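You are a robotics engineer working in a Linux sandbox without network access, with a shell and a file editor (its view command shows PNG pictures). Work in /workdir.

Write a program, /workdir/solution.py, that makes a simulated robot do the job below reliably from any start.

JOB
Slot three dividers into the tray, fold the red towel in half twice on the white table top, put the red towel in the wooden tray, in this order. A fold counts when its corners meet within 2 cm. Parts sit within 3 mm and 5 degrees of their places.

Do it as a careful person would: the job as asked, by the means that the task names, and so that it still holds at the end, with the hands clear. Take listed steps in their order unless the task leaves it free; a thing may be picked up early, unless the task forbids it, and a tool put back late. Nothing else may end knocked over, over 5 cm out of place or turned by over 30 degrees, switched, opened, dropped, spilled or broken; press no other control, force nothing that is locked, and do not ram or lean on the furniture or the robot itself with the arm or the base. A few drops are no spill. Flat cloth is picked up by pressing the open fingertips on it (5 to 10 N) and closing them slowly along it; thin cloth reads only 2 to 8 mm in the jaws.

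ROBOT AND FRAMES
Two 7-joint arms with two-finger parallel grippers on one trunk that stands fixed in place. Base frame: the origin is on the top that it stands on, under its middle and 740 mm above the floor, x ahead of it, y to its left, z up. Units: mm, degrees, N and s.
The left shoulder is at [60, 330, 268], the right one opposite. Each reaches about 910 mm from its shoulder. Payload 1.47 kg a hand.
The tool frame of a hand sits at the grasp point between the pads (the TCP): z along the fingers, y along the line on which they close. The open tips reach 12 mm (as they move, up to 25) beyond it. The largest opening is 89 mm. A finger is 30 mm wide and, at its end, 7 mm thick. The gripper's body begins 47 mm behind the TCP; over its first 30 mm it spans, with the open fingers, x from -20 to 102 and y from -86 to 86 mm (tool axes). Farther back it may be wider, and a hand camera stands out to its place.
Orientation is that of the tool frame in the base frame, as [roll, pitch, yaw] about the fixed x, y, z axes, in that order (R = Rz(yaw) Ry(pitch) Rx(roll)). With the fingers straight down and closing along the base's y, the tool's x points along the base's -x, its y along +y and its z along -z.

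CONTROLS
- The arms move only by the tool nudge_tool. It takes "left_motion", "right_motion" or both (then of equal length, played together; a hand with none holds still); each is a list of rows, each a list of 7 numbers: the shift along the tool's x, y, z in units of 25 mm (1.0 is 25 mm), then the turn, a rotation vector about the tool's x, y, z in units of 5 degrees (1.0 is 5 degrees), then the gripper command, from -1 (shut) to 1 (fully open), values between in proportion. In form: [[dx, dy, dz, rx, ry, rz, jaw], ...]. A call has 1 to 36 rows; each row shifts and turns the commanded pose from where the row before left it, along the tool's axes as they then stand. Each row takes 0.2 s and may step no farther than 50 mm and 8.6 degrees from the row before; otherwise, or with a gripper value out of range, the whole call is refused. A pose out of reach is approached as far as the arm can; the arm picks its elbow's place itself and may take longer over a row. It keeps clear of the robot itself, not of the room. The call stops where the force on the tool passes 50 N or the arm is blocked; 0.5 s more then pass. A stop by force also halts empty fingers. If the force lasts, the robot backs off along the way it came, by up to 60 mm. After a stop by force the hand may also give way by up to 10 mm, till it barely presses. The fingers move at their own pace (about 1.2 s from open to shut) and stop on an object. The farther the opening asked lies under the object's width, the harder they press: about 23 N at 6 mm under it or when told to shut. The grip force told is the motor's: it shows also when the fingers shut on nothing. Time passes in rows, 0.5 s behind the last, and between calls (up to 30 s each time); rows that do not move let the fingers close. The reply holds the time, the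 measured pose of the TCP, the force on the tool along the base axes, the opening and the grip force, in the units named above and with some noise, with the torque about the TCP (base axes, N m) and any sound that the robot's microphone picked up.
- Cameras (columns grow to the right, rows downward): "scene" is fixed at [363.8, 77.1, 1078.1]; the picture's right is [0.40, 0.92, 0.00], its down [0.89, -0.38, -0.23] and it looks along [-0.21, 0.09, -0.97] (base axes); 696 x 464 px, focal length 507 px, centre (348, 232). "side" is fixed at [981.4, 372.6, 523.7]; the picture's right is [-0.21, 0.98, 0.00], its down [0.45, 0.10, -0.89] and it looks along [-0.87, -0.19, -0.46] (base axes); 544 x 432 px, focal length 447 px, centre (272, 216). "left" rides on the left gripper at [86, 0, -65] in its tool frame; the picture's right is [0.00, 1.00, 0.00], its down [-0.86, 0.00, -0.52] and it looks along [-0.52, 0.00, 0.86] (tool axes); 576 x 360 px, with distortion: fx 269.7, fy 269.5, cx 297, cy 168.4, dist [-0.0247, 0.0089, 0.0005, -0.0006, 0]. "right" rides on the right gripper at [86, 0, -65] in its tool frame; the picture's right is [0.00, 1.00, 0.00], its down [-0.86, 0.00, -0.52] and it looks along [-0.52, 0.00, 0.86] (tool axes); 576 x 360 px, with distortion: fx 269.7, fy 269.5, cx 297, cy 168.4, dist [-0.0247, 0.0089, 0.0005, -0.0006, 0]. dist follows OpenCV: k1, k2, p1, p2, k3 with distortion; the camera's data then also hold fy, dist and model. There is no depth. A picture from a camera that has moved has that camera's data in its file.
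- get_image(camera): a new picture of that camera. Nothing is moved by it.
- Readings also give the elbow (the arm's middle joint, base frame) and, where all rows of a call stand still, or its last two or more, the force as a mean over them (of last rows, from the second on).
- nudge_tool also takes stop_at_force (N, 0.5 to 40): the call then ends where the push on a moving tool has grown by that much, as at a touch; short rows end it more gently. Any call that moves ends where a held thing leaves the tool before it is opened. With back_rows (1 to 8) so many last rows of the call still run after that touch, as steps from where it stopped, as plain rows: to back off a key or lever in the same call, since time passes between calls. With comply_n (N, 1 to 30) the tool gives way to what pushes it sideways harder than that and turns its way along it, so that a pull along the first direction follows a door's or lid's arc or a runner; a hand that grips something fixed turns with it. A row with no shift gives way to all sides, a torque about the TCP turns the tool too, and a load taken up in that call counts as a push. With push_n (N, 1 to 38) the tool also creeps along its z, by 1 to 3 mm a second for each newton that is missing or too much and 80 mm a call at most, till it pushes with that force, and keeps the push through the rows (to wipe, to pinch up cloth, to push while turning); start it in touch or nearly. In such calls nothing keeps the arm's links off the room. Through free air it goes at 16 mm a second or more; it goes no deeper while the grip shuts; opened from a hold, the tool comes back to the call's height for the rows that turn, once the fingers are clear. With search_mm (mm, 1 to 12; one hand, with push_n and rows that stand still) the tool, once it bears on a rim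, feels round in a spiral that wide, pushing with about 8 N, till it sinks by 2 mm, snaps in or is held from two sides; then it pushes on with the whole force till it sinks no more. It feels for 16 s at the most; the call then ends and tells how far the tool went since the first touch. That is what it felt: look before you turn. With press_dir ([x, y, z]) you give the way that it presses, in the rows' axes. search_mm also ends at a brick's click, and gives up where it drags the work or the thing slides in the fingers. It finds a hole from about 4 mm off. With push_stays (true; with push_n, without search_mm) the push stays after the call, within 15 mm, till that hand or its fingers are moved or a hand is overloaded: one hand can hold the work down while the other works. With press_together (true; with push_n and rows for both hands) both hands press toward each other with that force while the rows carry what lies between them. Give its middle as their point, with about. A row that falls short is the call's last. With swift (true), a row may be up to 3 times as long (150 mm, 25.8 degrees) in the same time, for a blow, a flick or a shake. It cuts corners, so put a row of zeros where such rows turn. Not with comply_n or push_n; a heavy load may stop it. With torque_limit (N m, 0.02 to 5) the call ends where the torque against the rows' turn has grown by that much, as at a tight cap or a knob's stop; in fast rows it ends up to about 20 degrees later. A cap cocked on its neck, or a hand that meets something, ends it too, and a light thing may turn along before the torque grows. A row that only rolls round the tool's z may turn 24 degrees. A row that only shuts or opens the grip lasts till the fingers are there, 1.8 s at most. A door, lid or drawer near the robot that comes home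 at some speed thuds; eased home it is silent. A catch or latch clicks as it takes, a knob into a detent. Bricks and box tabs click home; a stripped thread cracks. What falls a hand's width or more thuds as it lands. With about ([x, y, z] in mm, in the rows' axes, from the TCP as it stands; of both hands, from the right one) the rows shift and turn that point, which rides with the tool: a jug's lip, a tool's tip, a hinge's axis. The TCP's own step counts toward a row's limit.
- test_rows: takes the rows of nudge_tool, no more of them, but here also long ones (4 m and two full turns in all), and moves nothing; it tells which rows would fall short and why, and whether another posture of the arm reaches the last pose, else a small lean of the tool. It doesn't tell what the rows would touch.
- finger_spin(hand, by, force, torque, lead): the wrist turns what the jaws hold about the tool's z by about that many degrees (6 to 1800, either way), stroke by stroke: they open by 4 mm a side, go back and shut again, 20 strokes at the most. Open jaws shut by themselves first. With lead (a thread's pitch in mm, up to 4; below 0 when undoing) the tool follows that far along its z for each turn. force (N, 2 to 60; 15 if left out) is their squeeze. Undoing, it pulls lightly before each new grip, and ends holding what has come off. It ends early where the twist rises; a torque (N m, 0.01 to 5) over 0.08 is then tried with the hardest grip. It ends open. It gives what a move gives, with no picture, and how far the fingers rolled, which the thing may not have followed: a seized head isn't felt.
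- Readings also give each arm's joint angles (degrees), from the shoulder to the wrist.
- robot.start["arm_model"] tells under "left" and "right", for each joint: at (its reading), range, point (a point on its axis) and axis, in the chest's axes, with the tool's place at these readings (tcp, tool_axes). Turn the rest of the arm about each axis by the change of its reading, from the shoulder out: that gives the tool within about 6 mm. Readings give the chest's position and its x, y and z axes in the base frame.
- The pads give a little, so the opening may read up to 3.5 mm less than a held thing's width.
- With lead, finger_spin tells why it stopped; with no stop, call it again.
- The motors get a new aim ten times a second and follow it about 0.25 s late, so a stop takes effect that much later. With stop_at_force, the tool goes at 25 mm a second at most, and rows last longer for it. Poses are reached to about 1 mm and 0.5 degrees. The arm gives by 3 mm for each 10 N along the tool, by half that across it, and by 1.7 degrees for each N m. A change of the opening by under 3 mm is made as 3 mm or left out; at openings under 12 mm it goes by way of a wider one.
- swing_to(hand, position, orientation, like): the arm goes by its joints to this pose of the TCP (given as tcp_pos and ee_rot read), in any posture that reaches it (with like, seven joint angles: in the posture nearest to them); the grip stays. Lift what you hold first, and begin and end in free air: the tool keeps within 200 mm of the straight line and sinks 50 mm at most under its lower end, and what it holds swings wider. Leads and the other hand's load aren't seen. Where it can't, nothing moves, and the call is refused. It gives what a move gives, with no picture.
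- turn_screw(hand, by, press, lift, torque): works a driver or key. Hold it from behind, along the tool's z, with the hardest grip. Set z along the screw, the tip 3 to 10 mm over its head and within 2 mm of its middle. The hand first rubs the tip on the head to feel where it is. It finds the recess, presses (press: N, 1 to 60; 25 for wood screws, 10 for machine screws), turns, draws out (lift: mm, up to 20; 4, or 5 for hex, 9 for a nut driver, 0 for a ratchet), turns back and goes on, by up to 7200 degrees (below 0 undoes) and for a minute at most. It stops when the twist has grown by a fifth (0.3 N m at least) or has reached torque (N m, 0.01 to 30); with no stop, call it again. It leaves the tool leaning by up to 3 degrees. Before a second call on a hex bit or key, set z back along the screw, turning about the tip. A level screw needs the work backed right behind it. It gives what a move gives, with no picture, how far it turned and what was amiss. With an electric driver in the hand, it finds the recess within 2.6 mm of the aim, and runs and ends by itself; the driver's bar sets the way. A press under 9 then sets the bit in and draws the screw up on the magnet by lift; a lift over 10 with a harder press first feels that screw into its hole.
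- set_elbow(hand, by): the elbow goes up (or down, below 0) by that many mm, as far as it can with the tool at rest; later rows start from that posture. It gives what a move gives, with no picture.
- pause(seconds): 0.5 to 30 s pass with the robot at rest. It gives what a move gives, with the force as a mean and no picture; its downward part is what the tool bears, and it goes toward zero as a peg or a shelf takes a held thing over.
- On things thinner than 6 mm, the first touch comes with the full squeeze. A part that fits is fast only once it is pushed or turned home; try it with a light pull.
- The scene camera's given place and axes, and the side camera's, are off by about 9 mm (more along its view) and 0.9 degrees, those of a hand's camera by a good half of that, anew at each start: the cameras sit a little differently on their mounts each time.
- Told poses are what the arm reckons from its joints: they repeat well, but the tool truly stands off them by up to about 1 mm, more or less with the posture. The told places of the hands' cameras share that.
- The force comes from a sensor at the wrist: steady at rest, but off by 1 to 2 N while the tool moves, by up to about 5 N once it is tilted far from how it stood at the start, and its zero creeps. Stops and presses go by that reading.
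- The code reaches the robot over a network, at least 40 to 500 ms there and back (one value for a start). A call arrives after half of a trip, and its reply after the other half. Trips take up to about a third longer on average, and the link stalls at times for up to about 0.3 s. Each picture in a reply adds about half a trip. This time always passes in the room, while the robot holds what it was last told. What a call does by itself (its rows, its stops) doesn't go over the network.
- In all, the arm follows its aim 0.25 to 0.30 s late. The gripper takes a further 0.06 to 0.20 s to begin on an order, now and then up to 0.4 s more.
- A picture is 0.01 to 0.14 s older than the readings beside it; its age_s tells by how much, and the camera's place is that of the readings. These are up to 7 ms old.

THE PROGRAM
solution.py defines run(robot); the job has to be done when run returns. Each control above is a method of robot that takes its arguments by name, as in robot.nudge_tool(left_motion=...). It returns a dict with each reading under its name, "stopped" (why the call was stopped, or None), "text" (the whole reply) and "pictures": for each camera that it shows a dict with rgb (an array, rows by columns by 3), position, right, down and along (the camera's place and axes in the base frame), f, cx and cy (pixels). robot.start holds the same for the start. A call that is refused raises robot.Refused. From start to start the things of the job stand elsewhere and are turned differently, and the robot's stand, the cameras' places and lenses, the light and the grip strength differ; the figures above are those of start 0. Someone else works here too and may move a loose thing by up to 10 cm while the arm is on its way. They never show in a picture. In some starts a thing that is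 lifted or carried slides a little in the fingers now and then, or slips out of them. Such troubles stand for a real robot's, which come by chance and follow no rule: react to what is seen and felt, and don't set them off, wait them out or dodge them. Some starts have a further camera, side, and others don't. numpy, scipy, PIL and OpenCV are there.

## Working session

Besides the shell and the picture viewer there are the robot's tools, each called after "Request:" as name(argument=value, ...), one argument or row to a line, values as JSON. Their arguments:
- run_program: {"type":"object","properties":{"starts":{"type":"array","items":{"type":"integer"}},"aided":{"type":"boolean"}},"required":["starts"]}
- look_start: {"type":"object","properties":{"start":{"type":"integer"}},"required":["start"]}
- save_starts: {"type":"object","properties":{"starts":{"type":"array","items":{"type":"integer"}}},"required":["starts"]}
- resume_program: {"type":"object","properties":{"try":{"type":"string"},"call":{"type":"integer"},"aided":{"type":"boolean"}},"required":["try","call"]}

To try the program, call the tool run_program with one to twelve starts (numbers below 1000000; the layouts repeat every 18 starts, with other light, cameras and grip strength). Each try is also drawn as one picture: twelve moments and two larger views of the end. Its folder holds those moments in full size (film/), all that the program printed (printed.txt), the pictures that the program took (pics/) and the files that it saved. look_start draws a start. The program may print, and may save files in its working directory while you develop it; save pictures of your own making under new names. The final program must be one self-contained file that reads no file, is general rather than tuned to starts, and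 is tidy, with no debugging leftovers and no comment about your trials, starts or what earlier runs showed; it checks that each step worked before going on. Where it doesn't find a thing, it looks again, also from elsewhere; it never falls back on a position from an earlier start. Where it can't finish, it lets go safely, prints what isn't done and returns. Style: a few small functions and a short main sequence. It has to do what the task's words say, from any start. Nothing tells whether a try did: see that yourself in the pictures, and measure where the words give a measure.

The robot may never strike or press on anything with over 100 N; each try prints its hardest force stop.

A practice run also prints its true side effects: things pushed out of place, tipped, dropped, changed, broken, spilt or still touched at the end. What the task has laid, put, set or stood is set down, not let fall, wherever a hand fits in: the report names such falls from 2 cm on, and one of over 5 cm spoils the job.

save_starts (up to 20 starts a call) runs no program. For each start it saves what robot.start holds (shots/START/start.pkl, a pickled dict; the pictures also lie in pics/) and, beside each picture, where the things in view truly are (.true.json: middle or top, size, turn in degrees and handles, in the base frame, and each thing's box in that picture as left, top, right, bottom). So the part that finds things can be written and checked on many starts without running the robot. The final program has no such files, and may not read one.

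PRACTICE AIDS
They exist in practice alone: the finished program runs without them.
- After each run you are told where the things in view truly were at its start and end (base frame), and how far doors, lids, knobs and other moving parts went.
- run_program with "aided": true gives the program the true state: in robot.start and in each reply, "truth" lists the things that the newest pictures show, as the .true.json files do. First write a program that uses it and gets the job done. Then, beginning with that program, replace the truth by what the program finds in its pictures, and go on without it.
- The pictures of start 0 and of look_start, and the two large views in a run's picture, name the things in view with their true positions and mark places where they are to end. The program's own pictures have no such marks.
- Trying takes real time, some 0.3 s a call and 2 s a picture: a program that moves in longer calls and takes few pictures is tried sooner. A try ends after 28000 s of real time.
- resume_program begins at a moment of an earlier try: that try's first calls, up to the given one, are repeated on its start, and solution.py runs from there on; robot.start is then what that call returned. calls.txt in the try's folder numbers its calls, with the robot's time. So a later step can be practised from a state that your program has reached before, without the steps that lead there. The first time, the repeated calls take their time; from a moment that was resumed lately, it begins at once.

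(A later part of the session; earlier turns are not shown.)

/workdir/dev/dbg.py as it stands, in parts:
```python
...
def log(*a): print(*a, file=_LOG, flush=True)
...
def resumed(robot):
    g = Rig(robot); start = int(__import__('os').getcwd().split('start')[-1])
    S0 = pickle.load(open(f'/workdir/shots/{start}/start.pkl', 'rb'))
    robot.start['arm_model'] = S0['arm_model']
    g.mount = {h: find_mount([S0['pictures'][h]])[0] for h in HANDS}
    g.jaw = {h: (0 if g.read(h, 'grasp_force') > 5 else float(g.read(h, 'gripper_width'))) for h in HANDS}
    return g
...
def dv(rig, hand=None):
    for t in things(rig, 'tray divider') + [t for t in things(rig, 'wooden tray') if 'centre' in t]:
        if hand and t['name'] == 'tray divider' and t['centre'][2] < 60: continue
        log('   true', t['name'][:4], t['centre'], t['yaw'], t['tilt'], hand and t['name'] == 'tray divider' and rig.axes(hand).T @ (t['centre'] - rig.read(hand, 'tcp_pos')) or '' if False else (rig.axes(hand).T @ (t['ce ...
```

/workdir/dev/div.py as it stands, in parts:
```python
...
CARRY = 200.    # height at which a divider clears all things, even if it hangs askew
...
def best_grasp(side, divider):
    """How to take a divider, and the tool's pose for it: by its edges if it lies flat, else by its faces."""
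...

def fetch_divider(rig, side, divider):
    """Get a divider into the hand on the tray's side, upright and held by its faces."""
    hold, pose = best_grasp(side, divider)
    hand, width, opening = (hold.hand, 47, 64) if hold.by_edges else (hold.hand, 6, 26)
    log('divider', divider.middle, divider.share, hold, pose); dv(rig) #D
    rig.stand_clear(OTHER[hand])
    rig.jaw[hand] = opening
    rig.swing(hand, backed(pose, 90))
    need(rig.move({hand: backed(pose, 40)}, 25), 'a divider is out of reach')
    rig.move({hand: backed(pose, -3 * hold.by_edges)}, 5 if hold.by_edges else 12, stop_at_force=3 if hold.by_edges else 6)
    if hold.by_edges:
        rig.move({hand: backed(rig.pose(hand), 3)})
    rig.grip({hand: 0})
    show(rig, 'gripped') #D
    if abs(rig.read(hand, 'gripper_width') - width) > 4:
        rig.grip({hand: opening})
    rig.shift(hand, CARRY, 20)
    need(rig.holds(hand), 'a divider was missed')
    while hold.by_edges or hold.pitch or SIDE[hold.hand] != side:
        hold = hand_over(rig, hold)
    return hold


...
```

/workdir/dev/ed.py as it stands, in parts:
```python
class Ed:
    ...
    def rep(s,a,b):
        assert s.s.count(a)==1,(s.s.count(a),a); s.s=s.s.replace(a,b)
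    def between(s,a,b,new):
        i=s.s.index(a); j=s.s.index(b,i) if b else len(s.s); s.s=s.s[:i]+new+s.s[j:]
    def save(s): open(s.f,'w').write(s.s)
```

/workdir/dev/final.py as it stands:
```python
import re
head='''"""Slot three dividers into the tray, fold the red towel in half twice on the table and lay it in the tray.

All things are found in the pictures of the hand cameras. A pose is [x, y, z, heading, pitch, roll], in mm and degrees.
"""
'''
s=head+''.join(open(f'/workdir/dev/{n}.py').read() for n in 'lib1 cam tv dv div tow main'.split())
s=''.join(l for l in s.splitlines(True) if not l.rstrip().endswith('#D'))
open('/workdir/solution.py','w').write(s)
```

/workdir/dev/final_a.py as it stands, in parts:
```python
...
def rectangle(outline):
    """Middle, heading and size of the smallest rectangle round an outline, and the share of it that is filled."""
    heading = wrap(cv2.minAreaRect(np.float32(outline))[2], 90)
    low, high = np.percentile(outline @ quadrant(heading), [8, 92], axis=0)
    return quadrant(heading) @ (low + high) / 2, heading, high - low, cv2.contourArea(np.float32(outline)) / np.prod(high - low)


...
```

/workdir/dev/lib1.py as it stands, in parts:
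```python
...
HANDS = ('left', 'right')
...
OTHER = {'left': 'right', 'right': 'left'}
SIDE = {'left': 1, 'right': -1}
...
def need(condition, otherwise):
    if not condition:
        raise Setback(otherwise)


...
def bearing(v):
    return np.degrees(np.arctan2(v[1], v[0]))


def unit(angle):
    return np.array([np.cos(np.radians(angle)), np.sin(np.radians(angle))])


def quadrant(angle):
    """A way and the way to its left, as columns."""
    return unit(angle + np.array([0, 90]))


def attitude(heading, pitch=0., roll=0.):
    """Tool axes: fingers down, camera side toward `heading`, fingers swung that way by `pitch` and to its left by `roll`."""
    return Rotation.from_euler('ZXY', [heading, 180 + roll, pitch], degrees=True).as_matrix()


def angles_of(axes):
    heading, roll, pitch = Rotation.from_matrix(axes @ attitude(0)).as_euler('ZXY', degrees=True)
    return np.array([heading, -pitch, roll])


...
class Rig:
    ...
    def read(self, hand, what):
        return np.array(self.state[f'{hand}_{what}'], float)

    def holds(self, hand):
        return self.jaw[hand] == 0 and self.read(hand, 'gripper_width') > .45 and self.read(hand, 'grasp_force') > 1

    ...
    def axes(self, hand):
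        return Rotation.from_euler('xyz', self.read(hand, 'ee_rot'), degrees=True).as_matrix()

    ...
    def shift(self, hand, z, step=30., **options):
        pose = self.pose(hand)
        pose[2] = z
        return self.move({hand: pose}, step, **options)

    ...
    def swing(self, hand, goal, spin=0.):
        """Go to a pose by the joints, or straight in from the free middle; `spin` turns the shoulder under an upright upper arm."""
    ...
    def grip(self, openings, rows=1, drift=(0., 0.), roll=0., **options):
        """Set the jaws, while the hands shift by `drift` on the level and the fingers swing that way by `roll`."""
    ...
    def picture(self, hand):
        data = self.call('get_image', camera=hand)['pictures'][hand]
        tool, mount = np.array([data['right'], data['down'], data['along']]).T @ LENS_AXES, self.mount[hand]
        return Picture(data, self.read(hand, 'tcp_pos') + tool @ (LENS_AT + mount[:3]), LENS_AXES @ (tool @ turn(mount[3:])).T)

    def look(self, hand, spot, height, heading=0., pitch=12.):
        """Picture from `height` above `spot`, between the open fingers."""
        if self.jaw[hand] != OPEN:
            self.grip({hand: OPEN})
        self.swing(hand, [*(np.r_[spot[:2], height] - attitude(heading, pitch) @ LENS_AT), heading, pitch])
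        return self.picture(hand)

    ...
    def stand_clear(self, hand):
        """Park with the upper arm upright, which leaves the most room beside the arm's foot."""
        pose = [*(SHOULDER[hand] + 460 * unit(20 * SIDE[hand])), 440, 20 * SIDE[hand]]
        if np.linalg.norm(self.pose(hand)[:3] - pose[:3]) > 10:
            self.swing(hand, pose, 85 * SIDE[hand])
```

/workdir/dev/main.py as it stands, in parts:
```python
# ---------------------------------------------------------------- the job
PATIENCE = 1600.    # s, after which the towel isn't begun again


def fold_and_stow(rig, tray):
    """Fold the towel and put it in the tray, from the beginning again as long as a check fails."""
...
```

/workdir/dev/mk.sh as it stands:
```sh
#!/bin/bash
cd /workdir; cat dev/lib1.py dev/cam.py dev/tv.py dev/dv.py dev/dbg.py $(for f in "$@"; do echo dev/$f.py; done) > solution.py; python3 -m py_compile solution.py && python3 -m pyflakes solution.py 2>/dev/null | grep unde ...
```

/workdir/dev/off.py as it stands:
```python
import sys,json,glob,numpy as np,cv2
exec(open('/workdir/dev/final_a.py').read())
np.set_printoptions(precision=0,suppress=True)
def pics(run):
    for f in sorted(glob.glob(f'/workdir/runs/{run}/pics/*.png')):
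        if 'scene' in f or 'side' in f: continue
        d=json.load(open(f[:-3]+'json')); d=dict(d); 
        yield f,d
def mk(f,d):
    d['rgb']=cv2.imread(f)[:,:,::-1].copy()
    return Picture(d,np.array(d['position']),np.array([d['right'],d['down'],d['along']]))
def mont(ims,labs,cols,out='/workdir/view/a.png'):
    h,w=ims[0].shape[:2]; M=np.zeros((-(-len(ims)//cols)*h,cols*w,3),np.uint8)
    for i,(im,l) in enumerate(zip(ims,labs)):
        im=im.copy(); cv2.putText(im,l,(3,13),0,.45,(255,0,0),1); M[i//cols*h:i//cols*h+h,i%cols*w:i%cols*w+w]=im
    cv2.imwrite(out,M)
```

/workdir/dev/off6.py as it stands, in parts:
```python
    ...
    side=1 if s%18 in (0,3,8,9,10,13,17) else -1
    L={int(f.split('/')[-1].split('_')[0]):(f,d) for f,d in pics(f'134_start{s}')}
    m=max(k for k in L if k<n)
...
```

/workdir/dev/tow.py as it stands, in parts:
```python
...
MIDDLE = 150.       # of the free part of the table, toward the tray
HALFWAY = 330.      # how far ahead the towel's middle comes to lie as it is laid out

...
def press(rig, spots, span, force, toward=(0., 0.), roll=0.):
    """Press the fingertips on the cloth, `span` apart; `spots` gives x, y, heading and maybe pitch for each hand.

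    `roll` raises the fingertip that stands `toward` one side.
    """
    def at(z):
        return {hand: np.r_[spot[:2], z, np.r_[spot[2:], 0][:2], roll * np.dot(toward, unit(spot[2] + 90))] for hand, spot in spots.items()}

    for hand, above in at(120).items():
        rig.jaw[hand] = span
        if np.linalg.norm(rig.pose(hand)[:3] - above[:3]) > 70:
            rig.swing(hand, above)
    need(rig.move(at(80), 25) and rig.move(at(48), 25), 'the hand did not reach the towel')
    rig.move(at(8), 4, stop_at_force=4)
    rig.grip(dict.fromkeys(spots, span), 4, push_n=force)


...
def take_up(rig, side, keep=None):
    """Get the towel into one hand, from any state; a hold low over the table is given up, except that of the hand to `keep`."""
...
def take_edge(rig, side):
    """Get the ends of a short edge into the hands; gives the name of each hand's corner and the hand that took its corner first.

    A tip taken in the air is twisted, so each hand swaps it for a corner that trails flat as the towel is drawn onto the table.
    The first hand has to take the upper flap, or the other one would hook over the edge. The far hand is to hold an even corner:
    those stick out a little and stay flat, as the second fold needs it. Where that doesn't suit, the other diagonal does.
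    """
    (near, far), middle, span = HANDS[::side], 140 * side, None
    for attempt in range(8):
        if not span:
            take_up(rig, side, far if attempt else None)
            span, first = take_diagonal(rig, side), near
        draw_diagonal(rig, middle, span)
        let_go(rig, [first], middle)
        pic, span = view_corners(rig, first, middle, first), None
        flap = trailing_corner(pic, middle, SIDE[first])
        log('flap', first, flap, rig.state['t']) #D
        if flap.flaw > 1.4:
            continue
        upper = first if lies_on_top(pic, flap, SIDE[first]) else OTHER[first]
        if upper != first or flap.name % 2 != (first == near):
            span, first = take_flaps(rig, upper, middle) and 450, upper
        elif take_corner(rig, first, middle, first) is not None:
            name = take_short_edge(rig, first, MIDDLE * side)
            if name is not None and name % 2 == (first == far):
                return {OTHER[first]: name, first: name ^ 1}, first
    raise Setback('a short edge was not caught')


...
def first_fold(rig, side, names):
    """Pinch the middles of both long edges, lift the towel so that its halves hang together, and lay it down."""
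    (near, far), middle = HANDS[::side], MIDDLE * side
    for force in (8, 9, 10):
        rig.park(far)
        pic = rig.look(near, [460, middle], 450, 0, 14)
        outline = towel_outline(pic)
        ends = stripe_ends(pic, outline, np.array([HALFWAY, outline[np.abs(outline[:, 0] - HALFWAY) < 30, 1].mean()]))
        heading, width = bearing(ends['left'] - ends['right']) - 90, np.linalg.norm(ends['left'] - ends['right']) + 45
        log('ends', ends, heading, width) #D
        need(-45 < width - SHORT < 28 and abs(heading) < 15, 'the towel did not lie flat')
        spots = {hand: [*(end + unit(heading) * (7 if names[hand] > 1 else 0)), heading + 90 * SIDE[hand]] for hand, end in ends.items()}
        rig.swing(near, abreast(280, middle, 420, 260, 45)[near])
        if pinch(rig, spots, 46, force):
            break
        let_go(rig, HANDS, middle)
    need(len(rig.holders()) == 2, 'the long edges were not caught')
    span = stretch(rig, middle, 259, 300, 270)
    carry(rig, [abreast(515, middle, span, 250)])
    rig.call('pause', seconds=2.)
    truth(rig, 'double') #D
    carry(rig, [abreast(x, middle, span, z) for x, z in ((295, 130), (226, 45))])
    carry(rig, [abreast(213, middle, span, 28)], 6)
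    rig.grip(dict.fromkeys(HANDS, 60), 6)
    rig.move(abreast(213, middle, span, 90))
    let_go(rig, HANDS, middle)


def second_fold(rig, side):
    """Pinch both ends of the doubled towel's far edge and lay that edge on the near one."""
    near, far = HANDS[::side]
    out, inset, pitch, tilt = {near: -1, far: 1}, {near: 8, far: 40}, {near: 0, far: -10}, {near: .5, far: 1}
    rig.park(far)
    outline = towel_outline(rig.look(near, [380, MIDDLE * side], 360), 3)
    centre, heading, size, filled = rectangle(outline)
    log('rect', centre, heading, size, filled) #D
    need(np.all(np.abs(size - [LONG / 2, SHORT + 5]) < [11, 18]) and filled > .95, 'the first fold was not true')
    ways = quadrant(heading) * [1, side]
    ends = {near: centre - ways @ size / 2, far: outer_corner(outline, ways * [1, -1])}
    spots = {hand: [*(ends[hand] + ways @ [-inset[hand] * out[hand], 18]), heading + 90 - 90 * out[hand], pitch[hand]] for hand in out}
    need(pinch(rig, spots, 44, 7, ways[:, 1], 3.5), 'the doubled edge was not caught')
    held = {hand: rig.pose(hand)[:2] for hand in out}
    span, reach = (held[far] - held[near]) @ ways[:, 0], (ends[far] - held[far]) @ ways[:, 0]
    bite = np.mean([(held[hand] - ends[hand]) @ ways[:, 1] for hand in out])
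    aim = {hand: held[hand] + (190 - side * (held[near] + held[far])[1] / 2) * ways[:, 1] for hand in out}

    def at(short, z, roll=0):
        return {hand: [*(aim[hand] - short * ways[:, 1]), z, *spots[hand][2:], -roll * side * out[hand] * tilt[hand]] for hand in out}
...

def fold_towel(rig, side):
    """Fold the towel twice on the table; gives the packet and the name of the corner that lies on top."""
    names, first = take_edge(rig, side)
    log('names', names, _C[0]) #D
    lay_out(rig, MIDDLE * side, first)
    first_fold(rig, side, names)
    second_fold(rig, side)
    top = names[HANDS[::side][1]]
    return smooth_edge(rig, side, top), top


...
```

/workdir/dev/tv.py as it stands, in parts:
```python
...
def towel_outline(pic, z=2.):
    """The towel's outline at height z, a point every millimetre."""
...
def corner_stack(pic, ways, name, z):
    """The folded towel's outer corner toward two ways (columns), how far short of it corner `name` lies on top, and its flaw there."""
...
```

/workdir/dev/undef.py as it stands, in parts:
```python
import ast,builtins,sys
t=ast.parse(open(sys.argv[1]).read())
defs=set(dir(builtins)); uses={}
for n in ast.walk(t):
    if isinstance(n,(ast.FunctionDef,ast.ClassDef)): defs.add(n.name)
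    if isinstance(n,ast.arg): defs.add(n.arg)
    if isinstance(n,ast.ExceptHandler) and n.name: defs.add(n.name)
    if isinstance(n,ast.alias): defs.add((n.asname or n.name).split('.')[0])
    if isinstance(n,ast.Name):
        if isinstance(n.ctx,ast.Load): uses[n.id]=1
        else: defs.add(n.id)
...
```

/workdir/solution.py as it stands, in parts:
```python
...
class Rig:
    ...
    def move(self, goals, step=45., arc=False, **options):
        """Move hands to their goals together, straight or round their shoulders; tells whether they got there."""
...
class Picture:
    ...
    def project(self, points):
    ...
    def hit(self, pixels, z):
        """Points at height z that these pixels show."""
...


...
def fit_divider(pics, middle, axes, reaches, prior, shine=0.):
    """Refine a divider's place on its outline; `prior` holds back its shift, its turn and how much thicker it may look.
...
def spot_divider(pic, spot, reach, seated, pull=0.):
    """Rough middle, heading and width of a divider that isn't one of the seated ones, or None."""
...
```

View /workdir/view/a.png

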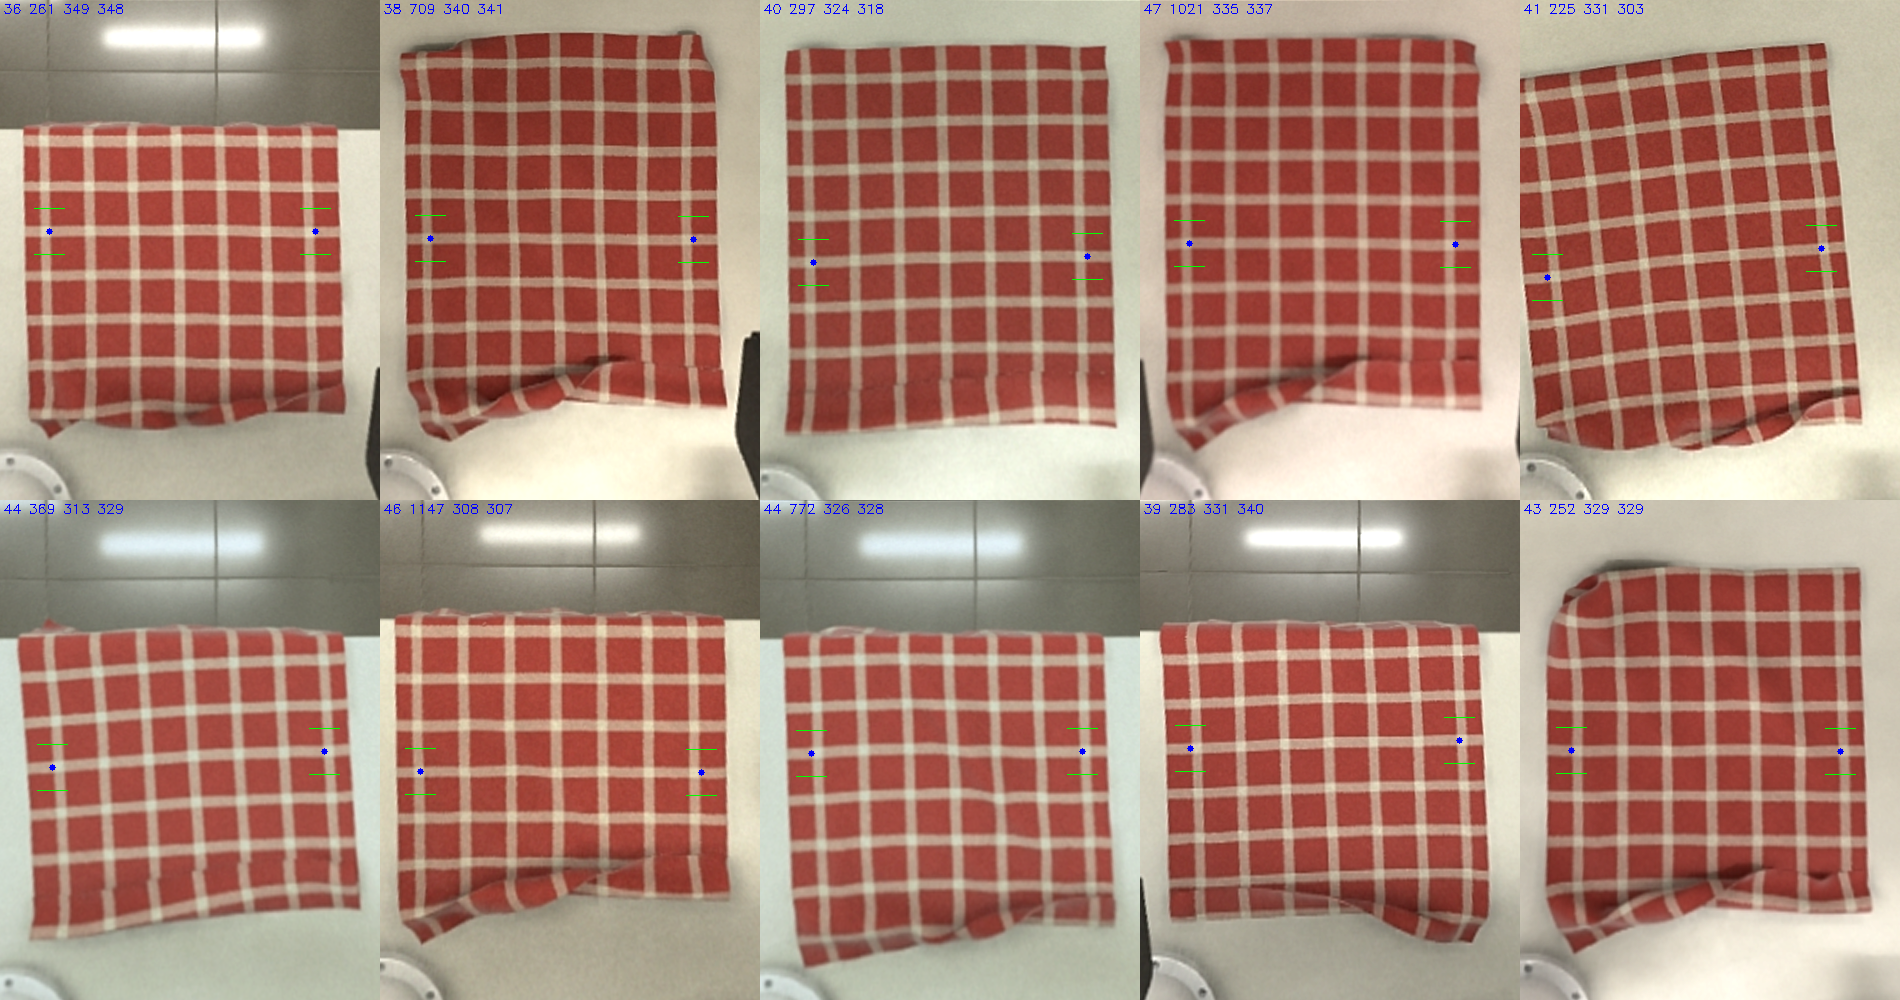

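```bash
cd /workdir; cp dev/tow.py dev/tow14.py; cp dev/div.py dev/div14.py; cp dev/main.py dev/main14.py; cp dev/tv.py dev/tv14.py; cp dev/lib1.py dev/lib14.py; grep -n "itertools" dev/lib1.py; cat dev/ed.py; cat > /tmp/e1.py <<'EOF'
exec(open('/workdir/dev/ed.py').read())
e=Ed('tow')
e.rep("""        spots = {hand: [*(end + unit(heading) * (7 if names[hand] > 1 else 0)), heading + 90 * SIDE[hand]] for hand, end in ends.items()}
""","""        beyond = {hand: (5 if names[hand] > 1 else -1.5) + 3.5 * (hand == far) for hand in HANDS}
        spots = {hand: [*(end + unit(heading) * beyond[hand]), heading + 90 * SIDE[hand]] for hand, end in ends.items()}
""")
e.rep("def second_fold(rig, side):","def second_fold(rig, side, top, slack):")
e.rep("""    outline = towel_outline(rig.look(near, [380, MIDDLE * side], 360), 3)
""","""    pic = rig.look(near, [380, MIDDLE * side], 360)
    outline = towel_outline(pic, 3)
""")
e.rep("""    ways = quadrant(heading) * [1, side]
    ends = {near""","""    ways = quadrant(heading) * [1, side]
    need(is_doubled(pic, ways, top, slack), 'the corners of the first fold did not meet')
    ends = {near""")
e.rep("def fold_towel(rig, side):","def fold_towel(rig, side, slack):")
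e.rep("""    second_fold(rig, side)
    top = names[HANDS[::side][1]]
""","""    top = names[HANDS[::side][1]]
    second_fold(rig, side, top, slack)
""")
e.rep("""    for attempt in range(8):
        if not span:
            take_up(rig, side, far if attempt else None)
""","""    keepers = cycle((None, far))
    for _ in range(8):
        need(rig.state['t'] < PATIENCE, 'a short edge was not caught in time')
        if not span:
            take_up(rig, side, next(keepers))
""")
e.rep("'the hand did not reach the towel'","'a spot was out of reach'")
e.save()
e=Ed('tv')
e.s+='''

def is_doubled(pic, ways, top, slack):
    """Whether the doubled towel's upper half covers both corners of the lower one, and none of them is curled or tucked under."""
    outline, misfits = towel_outline(pic, 3), []
    for way, name, blunt in ((ways, (top + 2) % 4, 6), (ways * [1, -1], 3 - top, 9)):
        corner, short, flaw = corner_stack(pic, way, name, 4)
        misfits += [np.linalg.norm(short) / 8, flaw, np.linalg.norm(outline - corner, axis=1).min() / blunt]
    log('doubled', misfits) #D
    return max(misfits) < slack
'''
e.save()
e=Ed('main')
e.rep("fold_towel(rig, side)","fold_towel(rig, side, slack)")
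e.rep('''PATIENCE = 1600.    # s, after which the towel isn't begun again


''','')
e.save()
e=Ed('tow')
e.rep("HALFWAY = 330. ","PATIENCE = 1400.    # s, after which the towel isn't begun again\nHALFWAY = 330. ")
e.save()
e=Ed('lib1')
e.rep("chain, ","chain, cycle, ")
e.save()
e=Ed('div')
e.rep('''def fetch_divider(''','''def draw_flat(rig, hand, divider, heading):
    """Draw a divider that leans on something down its slope, so that it comes to lie flat."""
    downhill = unit(bearing(divider.axes[:, 1] * divider.axes[2, 1]))
    press(rig, {hand: [*(divider.middle[:2] + 12 * downhill), heading]}, 13, 4)
    rig.grip({hand: 13}, 12, 40 * downhill, push_n=4)
    rig.shift(hand, CARRY, 20)


def fetch_divider(''')
e.rep('''    need(rig.holds(hand), 'a divider was missed')
''','''    if not rig.holds(hand) and .4 < abs(divider.axes[2, 1]) < .97:
        draw_flat(rig, hand, divider, pose[3])
    need(rig.holds(hand), 'a divider was missed')
''')
e.save()
EOF
python /tmp/e1.py; cat > dev/x30.py <<'EOF'


@guarded
def run(robot):
    rig = resumed(robot); side = -1
    log('RESUMED')
    try:
        pic = rig.look('right', [330, 40], 450)
        patch = spot_divider(pic, np.array([205, 115.]), 60, [])
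        log(patch)
        global spot_divider
EOF
cat > dev/x30.py <<'EOF'


@guarded
def run(robot):
    rig = resumed(robot); side = -1
    log('RESUMED')
    try:
        divider = type('D', (), dict(middle=np.array(MID), axes=attitude(*ANG), share=1))
        hold, pose = best_grasp(side, divider)
        log(hold, pose)
        rig.picture('right'); dv(rig)
        rig.stand_clear(OTHER[hold.hand])
        rig.swing(hold.hand, [*pose[:2], CARRY, pose[3]])
        draw_flat(rig, hold.hand, divider, pose[3])
        rig.picture(hold.hand); dv(rig)
    except Setback as e:
        log('SETBACK', e)
EOF
python - <<'EOF'
exec(open('/workdir/dev/off.py').read())
P=[mk(f,d) for f,d in pics('134_start42') if f.split('/')[-1][:3] in ('032','034','036')]
print([f for f,d in pics('134_start42')][8:16])
ps=P; pic=ps[0]
spot,heading,width=spot_divider(pic,np.array([205,115.]),260,[],.004); print(spot,heading,width)
fits = [fit_divider(ps, pic.hit(pic.project(np.r_[spot, 30]), z)[0], attitude(heading, 0, roll), (22, 12, 6, 3, 2), [.02] * 6 + [9]) for z in (5, 30, 55) for roll in (-45, 0, 45, 90)]
f=max(fits,key=lambda f:f.share); print(f.middle,angles_of(f.axes),f.share)
open('/workdir/dev/x30.py','a').write(f'\nMID={f.middle.tolist()}\nANG={list(map(float,angles_of(f.axes)))}\n')
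EOF
dev/mk.sh div tow x30; python dev/undef.py solution.py
```

```text
4:from itertools import chain, product
class Ed:
    def __init__(s,n): s.f=f'/workdir/dev/{n}.py'; s.s=open(s.f).read()
    def rep(s,a,b):
        assert s.s.count(a)==1,(s.s.count(a),a); s.s=s.s.replace(a,b)
    def between(s,a,b,new):
        i=s.s.index(a); j=s.s.index(b,i) if b else len(s.s); s.s=s.s[:i]+new+s.s[j:]
    def save(s): open(s.f,'w').write(s.s)
['/workdir/runs/134_start42/pics/020_right.png', '/workdir/runs/134_start42/pics/022_right.png', '/workdir/runs/134_start42/pics/034_right.png', '/workdir/runs/134_start42/pics/038_right.png', '/workdir/runs/134_start42/pics/040_right.png', '/workdir/runs/134_start42/pics/043_right.png', '/workdir/runs/134_start42/pics/045_right.png', '/workdir/runs/134_start42/pics/063_right.png']
undefined ['MID', 'ANG']
unused ['__init__', 'time', 'calibrate', 'fold_towel', 'variant', 'slot_dividers', 'stow_towel', 'START']
Traceback (most recent call last):
  File "<stdin>", line 5, in <module>
TypeError: cannot unpack non-iterable NoneType object
```

```bash
cd /workdir; python - <<'EOF'
exec(open('/workdir/dev/off.py').read())
P=[mk(f,d) for f,d in pics('134_start42') if f.split('/')[-1][:3] in ('040','043','045')]
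ps=P; pic=ps[0]
spot,heading,width=spot_divider(pic,np.array([205,115.]),260,[],.004); print(spot,heading,width)
fits = [fit_divider(ps, pic.hit(pic.project(np.r_[spot, 30]), z)[0], attitude(heading, 0, roll), (22, 12, 6, 3, 2), [.02] * 6 + [9]) for z in (5, 30, 55) for roll in (-45, 0, 45, 90)]
f=max(fits,key=lambda f:f.share); print(f.middle,angles_of(f.axes),f.share)
open('/workdir/dev/x30.py','a').write(f'\nMID={f.middle.tolist()}\nANG={list(map(float,angles_of(f.axes)))}\n')
EOF
dev/mk.sh div tow x30; python dev/undef.py solution.py
```

```text
[206. 113.] 20 44
[205. 113.   9.] [-160.  180.   59.] 0.6285714285714286
undefined []
unused ['fold_towel', 'stow_towel', 'calibrate', '__init__', 'slot_dividers', 'START', 'variant', 'time']
```

Request:
resume_program(
  try="134_start42",
  call=27,
  aided=true,
)

```text
start 42: the program ran to its end; ended at 45 s after 0 calls; force stops 0; side effects: none; picture: runs/135_start42/film.png
truly, at the start (base frame, mm): tray divider middle [153.0, 223.0, 30.0], turned 21.0 degrees; tray divider middle [167.0, 185.0, 30.0], turned 21.0 degrees; tray divider middle [182.0, 148.0, 30.0], turned 21.0 degrees; red towel middle [271.0, -126.0, 20.0], its own corners [[185.0, -196.0, 1.0], [287.0, -238.0, 3.0], [398.0, -54.0, 1.0], [226.0, -36.0, 1.0]], 22% lying open; white table top top [300.0, -200.0, 0.0], turned -90.0 degrees; wooden tray top [126.0, -550.0, 6.0], turned -90.0 degrees; wooden tray middle [178.0, -550.0, 20.0], turned -90.0 degrees
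truly, at the end (base frame, mm): tray divider middle [153.0, 223.0, 30.0], turned 21.0 degrees; tray divider middle [167.0, 186.0, 30.0], turned 21.0 degrees; tray divider middle [205.0, 116.0, 15.0], turned 21.0 degrees; red towel middle [271.0, -126.0, 20.0], its own corners [[185.0, -196.0, 1.0], [287.0, -238.0, 3.0], [398.0, -54.0, 1.0], [226.0, -36.0, 1.0]], 22% lying open; white table top top [300.0, -200.0, 0.0], turned -90.0 degrees; wooden tray top [126.0, -550.0, 6.0], turned -90.0 degrees; wooden tray middle [178.0, -550.0, 20.0], turned -90.0 degrees
crashed
```

```bash
cd /workdir; cat runs/135_start42/log.txt runs/135_start42/printed.txt | tail -20
```

```text
Traceback (most recent call last):
  File "solution.py", line 702, in run
    try: f(robot)
         ~^^^^^^^
  File "solution.py", line 1413, in run
    rig = resumed(robot); side = -1
  File "solution.py", line 678, in resumed
    S0 = pickle.load(open(f'/workdir/shots/{start}/start.pkl', 'rb'))
                     ~~~~^^^^^^^^^^^^^^^^^^^^^^^^^^^^^^^^^^^^^^^^^^^
FileNotFoundError: [Errno 2] No such file or directory: '/workdir/shots/42/start.pkl'

crashed
```

Request:
save_starts(
  starts=[42],
)

```text
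shots/42: start.pkl, pics/000_scene.true.json, pics/000_right.true.json, pics/000_left.true.json, pics/000_side.true.json
```

Request:
resume_program(
  try="134_start42",
  call=27,
  aided=true,
)

```text
start 42: the program ran to its end; ended at 65 s after 12 calls; force stops 0; side effects: none; picture: runs/137_start42/film.png
truly, at the start (base frame, mm): tray divider middle [153.0, 223.0, 30.0], turned 21.0 degrees; tray divider middle [167.0, 185.0, 30.0], turned 21.0 degrees; tray divider middle [182.0, 148.0, 30.0], turned 21.0 degrees; red towel middle [271.0, -126.0, 20.0], its own corners [[185.0, -196.0, 1.0], [287.0, -238.0, 3.0], [398.0, -54.0, 1.0], [226.0, -36.0, 1.0]], 22% lying open; white table top top [300.0, -200.0, 0.0], turned -90.0 degrees; wooden tray top [126.0, -550.0, 6.0], turned -90.0 degrees; wooden tray middle [178.0, -550.0, 20.0], turned -90.0 degrees
truly, at the end (base frame, mm): tray divider middle [153.0, 223.0, 30.0], turned 21.0 degrees; tray divider middle [167.0, 186.0, 30.0], turned 21.0 degrees; tray divider middle [205.0, 116.0, 15.0], turned 21.0 degrees; red towel middle [271.0, -126.0, 20.0], its own corners [[185.0, -196.0, 1.0], [287.0, -238.0, 3.0], [398.0, -54.0, 1.0], [226.0, -36.0, 1.0]], 22% lying open; white table top top [300.0, -200.0, 0.0], turned -90.0 degrees; wooden tray top [126.0, -550.0, 6.0], turned -90.0 degrees; slotted block middle [167.0, 186.0, 11.0], turned 21.0 degrees
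```

```bash
cd /workdir; cat runs/136_start42/log.txt runs/136_start42/printed.txt | tail -20; cat runs/136_start42/calls.txt | tail -12; ls runs/136_start42/pics
```

```text
cat: runs/136_start42/log.txt: No such file or directory
cat: runs/136_start42/printed.txt: No such file or directory
cat: runs/136_start42/calls.txt: No such file or directory
ls: cannot access 'runs/136_start42/pics': No such file or directory
```

```bash
cd /workdir; cat runs/137_start42/log.txt runs/137_start42/printed.txt | tail -20; cat runs/137_start42/calls.txt | tail -13; ls runs/137_start42/pics runs/137_start42/film; python - <<'EOF'
exec(open('/workdir/dev/off.py').read())
fs=sorted(glob.glob('/workdir/runs/137_start42/film/*.png'))[-8:]+[f for f,d in pics('137_start42')][-2:]
mont([cv2.resize(cv2.imread(f),(576,384)) for f in fs],[f.split('/')[-1] for f in fs],3)
EOF
```

```text
RESUMED
Hold(hand='left', offset=30, pitch=0, by_edges=True) [236.4 113.4  25.8  20.6   0.1  30.8]
  T #1 run t 44.3 call 1 ([[185, -196, 1], [287, -238, 3], [398, -54, 1], [226, -36, 1]], 0.22, 66.0, 'spread', 255)
   true tray [153.0, 223.0, 30.0] 21.0 0 
   true tray [167.0, 186.0, 30.0] 21.0 0 
   true tray [205.0, 116.0, 15.0] 21.0 120 
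   true wood [178.0, -550.0, 20.0] -90.0 0 
  T #2 run t 64.6 call 12 ([[185, -196, 1], [287, -238, 3], [398, -54, 1], [226, -36, 1]], 0.22, 66.0, 'spread', 255)
   true tray [153.0, 223.0, 30.0] 21.0 0 
   true tray [167.0, 186.0, 30.0] 21.0 0 
   true tray [205.0, 116.0, 15.0] 21.0 120 
27 44.3 s get_image
28 45.0 s get_image
29 47.6 s swing_to
30 50.2 s swing_to
31 51.8 s swing_to
32 53.1 s swing_to
33 54.8 s nudge_tool
34 55.9 s nudge_tool
35 57.5 s nudge_tool
36 59.0 s nudge_tool
37 62.1 s nudge_tool
38 64.6 s nudge_tool
39 64.9 s get_image
runs/137_start42/film:
00_44s.png
01_44s.png
02_50s.png
03_50s.png
04_50s.png
05_56s.png
06_56s.png
07_62s.png
08_62s.png
09_62s.png
10_65s.png
11_65s.png

runs/137_start42/pics:
036_right.json
036_right.png
037_right.json
037_right.png
051_left.json
051_left.png
```

View /workdir/view/a.png

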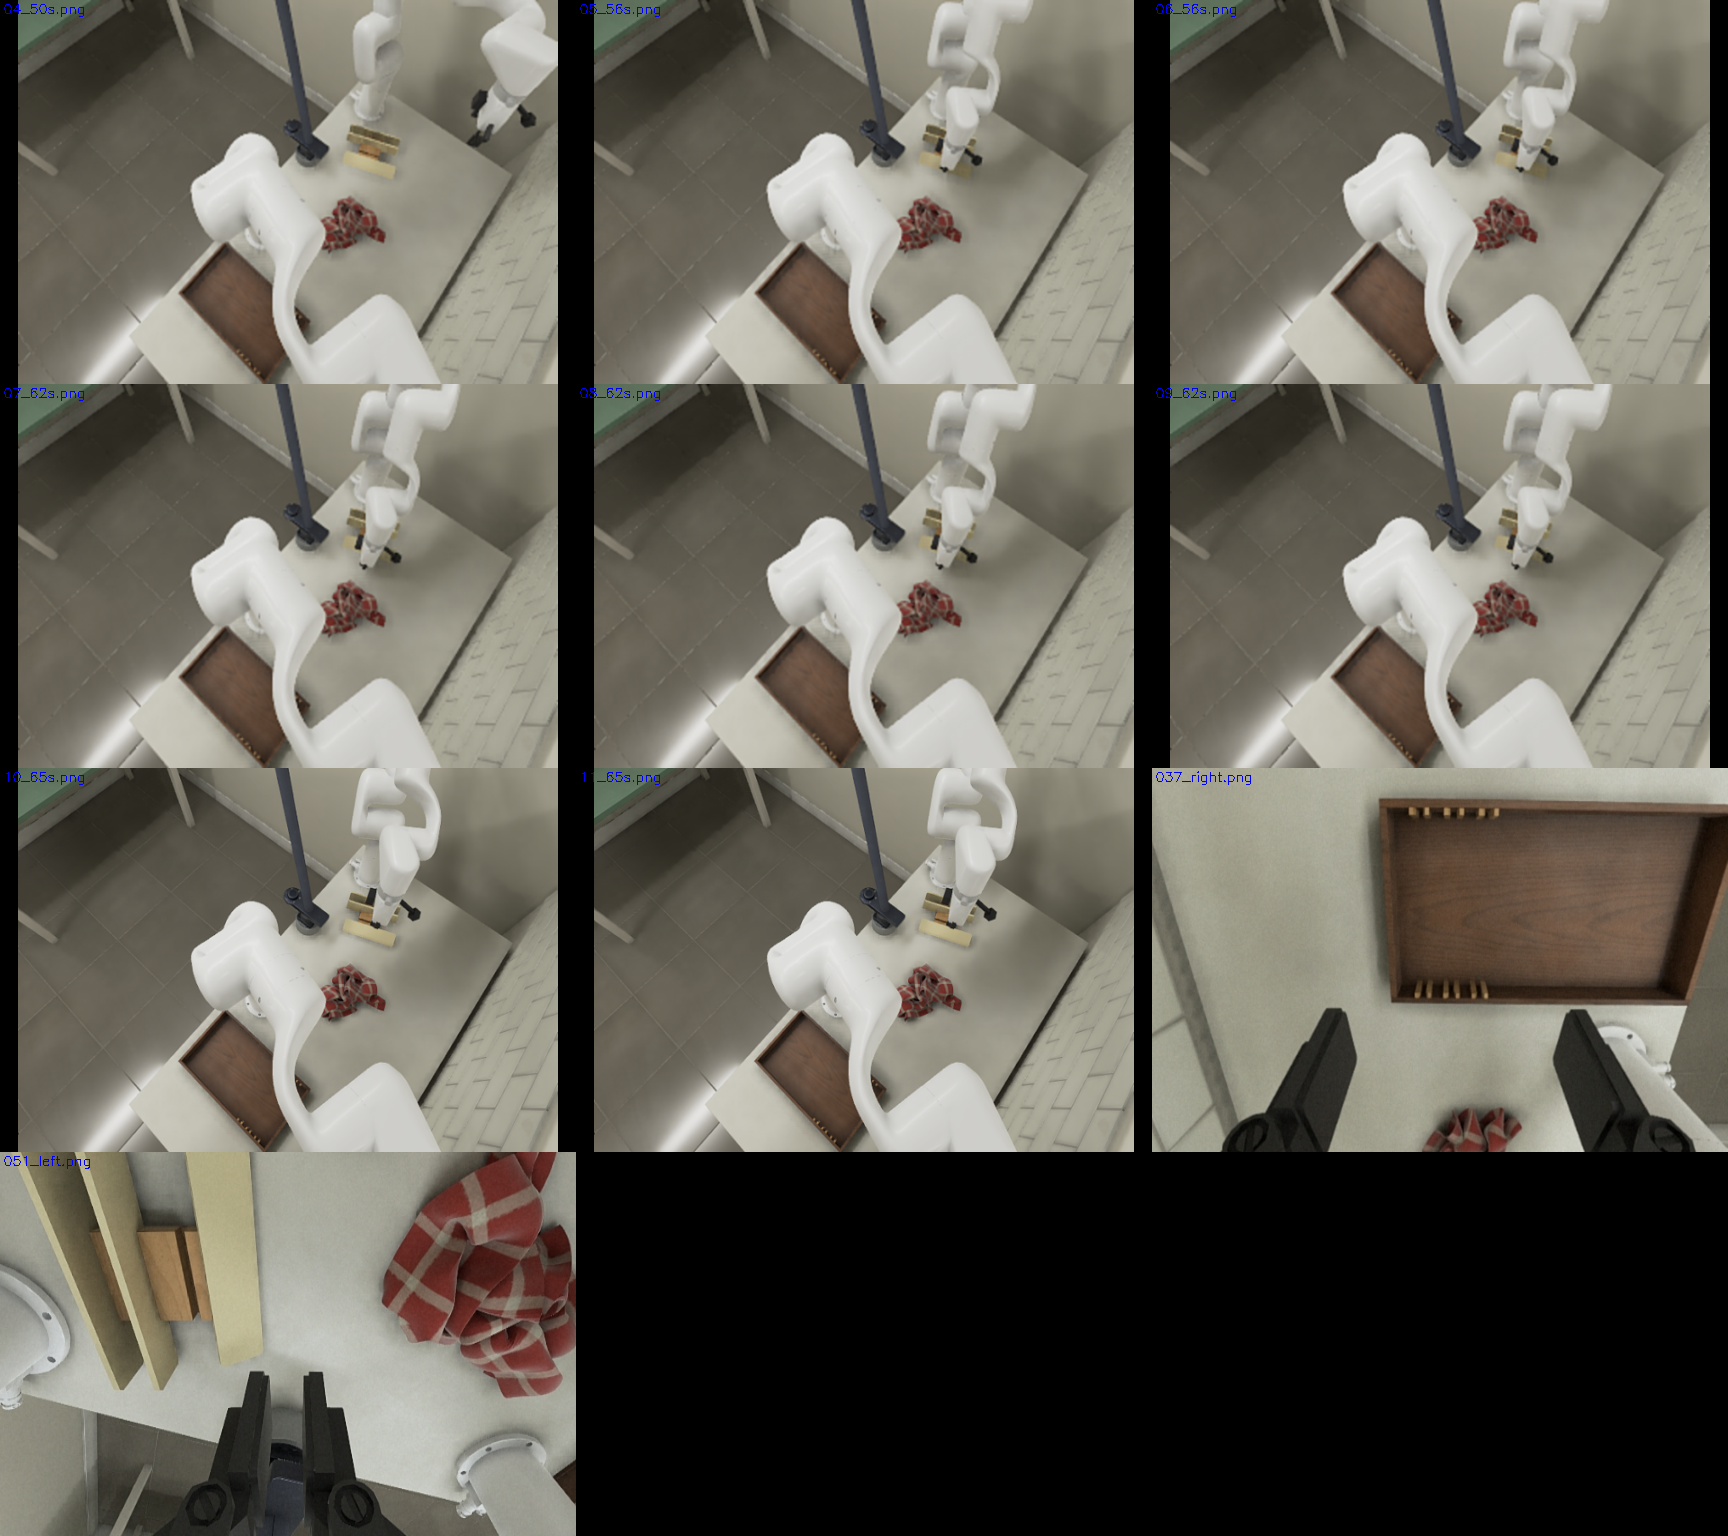

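```bash
cd /workdir; cat > /tmp/e2.py <<'EOF'
exec(open('/workdir/dev/ed.py').read())
e=Ed('div')
e.between('def draw_flat(','def fetch_divider(','''def push_flat(rig, hand, divider, heading):
    """Push a divider off what it leans on, with the shut fingers behind one end of its raised edge."""
    downhill = unit(bearing(divider.axes[:, 1] * divider.axes[2, 1]))
    spot = divider.middle[:2] + 66 * unit(heading) - 38 * downhill
    rig.grip({hand: 0})
    need(rig.move({hand: [*spot, 120, heading]}) and rig.shift(hand, 85), 'a divider is out of reach')
    rig.shift(hand, 15, 5, stop_at_force=4)
    low = rig.pose(hand) + [0, 0, 3, 0, 0, 0]
    rig.move({hand: low})
    rig.move({hand: low + np.r_[55 * downhill, np.zeros(4)]}, 5, stop_at_force=8)
    rig.shift(hand, CARRY, 20)


''')
e.rep("draw_flat(rig, hand, divider, pose[3])","push_flat(rig, hand, divider, pose[3])")
e.save()
EOF
python /tmp/e2.py; sed -i 's/draw_flat/push_flat/' dev/x30.py; dev/mk.sh div tow x30; python dev/undef.py solution.py
```

```text
undefined []
unused ['time', 'slot_dividers', 'variant', 'fold_towel', 'calibrate', '__init__', 'START', 'stow_towel']
```

Request:
resume_program(
  try="134_start42",
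  call=27,
  aided=true,
)

```text
start 42: the program ran to its end; ended at 67 s after 12 calls; force stops 0; side effects: none; picture: runs/138_start42/film.png
truly, at the start (base frame, mm): tray divider middle [153.0, 223.0, 30.0], turned 21.0 degrees; tray divider middle [167.0, 185.0, 30.0], turned 21.0 degrees; tray divider middle [182.0, 148.0, 30.0], turned 21.0 degrees; red towel middle [271.0, -126.0, 20.0], its own corners [[185.0, -196.0, 1.0], [287.0, -238.0, 3.0], [398.0, -54.0, 1.0], [226.0, -36.0, 1.0]], 22% lying open; white table top top [300.0, -200.0, 0.0], turned -90.0 degrees; wooden tray top [126.0, -550.0, 6.0], turned -90.0 degrees; wooden tray middle [178.0, -550.0, 20.0], turned -90.0 degrees
truly, at the end (base frame, mm): tray divider middle [153.0, 223.0, 30.0], turned 21.0 degrees; tray divider middle [167.0, 186.0, 30.0], turned 21.0 degrees; tray divider middle [211.0, 81.0, 3.0], turned 3.0 degrees; red towel middle [271.0, -126.0, 20.0], its own corners [[185.0, -196.0, 1.0], [287.0, -238.0, 3.0], [398.0, -54.0, 1.0], [226.0, -36.0, 1.0]], 22% lying open; white table top top [300.0, -200.0, 0.0], turned -90.0 degrees; wooden tray top [126.0, -550.0, 6.0], turned -90.0 degrees; slotted block middle [167.0, 186.0, 11.0], turned 21.0 degrees
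```

```bash
cd /workdir; d=$(ls -dt runs/*_start42 | head -1); cat $d/log.txt $d/printed.txt | tail -20; cp $(ls $d/pics/*left.png | tail -1) view/a.png
```

```text
RESUMED
Hold(hand='left', offset=30, pitch=0, by_edges=True) [236.4 113.4  25.8  20.6   0.1  30.8]
  T #1 run t 44.3 call 1 ([[185, -196, 1], [287, -238, 3], [398, -54, 1], [226, -36, 1]], 0.22, 66.0, 'spread', 255)
   true tray [153.0, 223.0, 30.0] 21.0 0 
   true tray [167.0, 186.0, 30.0] 21.0 0 
   true tray [205.0, 116.0, 15.0] 21.0 120 
   true wood [178.0, -550.0, 20.0] -90.0 0 
  T #2 run t 66.7 call 12 ([[185, -196, 1], [287, -238, 3], [398, -54, 1], [226, -36, 1]], 0.22, 66.0, 'spread', 255)
   true tray [153.0, 223.0, 30.0] 21.0 0 
   true tray [167.0, 186.0, 30.0] 21.0 0 
   true tray [211.0, 81.0, 3.0] 3.0 90 
```

View /workdir/view/a.png

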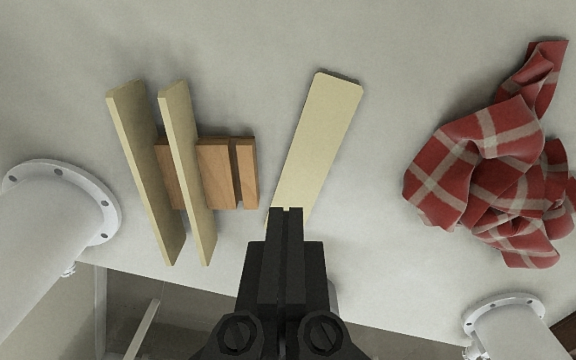

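```bash
cd /workdir; sed -i 's/^PATIENCE = 1400\./PATIENCE = 1350./' dev/tow.py; python dev/final.py; python -m py_compile solution.py; python dev/undef.py solution.py; diff dev/final_a.py solution.py; cp solution.py dev/final_b.py; python - <<'EOF'
src=open('/workdir/dev/off.py').read().replace('final_a','final_b'); exec(src)
for s,n,top in ((36,291,0),(38,738,0),(39,314,2),(40,327,0),(41,257,2),(43,282,2),(44,803,2),(45,719,2),(47,1050,0),(47,258,2)):
    side=1 if s%18 in (0,3,8,9,10,13,17) else -1
    f,d=[(f,d) for f,d in pics(f'134_start{s}') if int(f.split('/')[-1].split('_')[0])==n][0]
    pic=mk(f,d); c,h,sz,fl=rectangle(towel_outline(pic,3)); print(s,n,is_doubled(pic,quadrant(h)*[1,side],top,1))
EOF
```

```text
undefined []
unused ['__init__', '_', 'run']
8c8
< from itertools import chain, product
---
> from itertools import chain, cycle, product
548a549,557
> def is_doubled(pic, ways, top, slack):
>     """Whether the doubled towel's upper half covers both corners of the lower one, and none of them is curled or tucked under."""
>     outline, misfits = towel_outline(pic, 3), []
>     for way, name, blunt in ((ways, (top + 2) % 4, 6), (ways * [1, -1], 3 - top, 9)):
>         corner, short, flaw = corner_stack(pic, way, name, 4)
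>         misfits += [np.linalg.norm(short) / 8, flaw, np.linalg.norm(outline - corner, axis=1).min() / blunt]
>     return max(misfits) < slack
> 
> 
766a776,788
> def push_flat(rig, hand, divider, heading):
>     """Push a divider off what it leans on, with the shut fingers behind one end of its raised edge."""
>     downhill = unit(bearing(divider.axes[:, 1] * divider.axes[2, 1]))
>     spot = divider.middle[:2] + 66 * unit(heading) - 38 * downhill
>     rig.grip({hand: 0})
>     need(rig.move({hand: [*spot, 120, heading]}) and rig.shift(hand, 85), 'a divider is out of reach')
>     rig.shift(hand, 15, 5, stop_at_force=4)
>     low = rig.pose(hand) + [0, 0, 3, 0, 0, 0]
>     rig.move({hand: low})
>     rig.move({hand: low + np.r_[55 * downhill, np.zeros(4)]}, 5, stop_at_force=8)
>     rig.shift(hand, CARRY, 20)
> 
> 
781a804,805
>     if not rig.holds(hand) and .4 < abs(divider.axes[2, 1]) < .97:
>         push_flat(rig, hand, divider, pose[3])
872a897
> PATIENCE = 1350.    # s, after which the towel isn't begun again
900c925
<     need(rig.move(at(80), 25) and rig.move(at(48), 25), 'the hand did not reach the towel')
---
>     need(rig.move(at(80), 25) and rig.move(at(48), 25), 'a spot was out of reach')
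1108c1133,1135
<     for attempt in range(8):
---
>     keepers = cycle((None, far))
>     for _ in range(8):
>         need(rig.state['t'] < PATIENCE, 'a short edge was not caught in time')
1110c1137
<             take_up(rig, side, far if attempt else None)
---
>             take_up(rig, side, next(keepers))
1150c1177,1178
<         spots = {hand: [*(end + unit(heading) * (7 if names[hand] > 1 else 0)), heading + 90 * SIDE[hand]] for hand, end in ends.items()}
---
>         beyond = {hand: (5 if names[hand] > 1 else -1.5) + 3.5 * (hand == far) for hand in HANDS}
>         spots = {hand: [*(end + unit(heading) * beyond[hand]), heading + 90 * SIDE[hand]] for hand, end in ends.items()}
1166c1194
< def second_fold(rig, side):
---
> def second_fold(rig, side, top, slack):
1171c1199,1200
<     outline = towel_outline(rig.look(near, [380, MIDDLE * side], 360), 3)
---
>     pic = rig.look(near, [380, MIDDLE * side], 360)
>     outline = towel_outline(pic, 3)
1174a1204
>     need(is_doubled(pic, ways, top, slack), 'the corners of the first fold did not meet')
1227c1257
< def fold_towel(rig, side):
---
> def fold_towel(rig, side, slack):
1232d1261
<     second_fold(rig, side)
1233a1263
>     second_fold(rig, side, top, slack)
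1289,1291d1318
< PATIENCE = 1600.    # s, after which the towel isn't begun again
< 
< 
1297c1324
<             packet, top = fold_towel(rig, side)
---
>             packet, top = fold_towel(rig, side, slack)
36 291 False
38 738 False
39 314 True
40 327 False
41 257 False
43 282 True
44 803 True
45 719 True
47 1050 True
47 258 True
```

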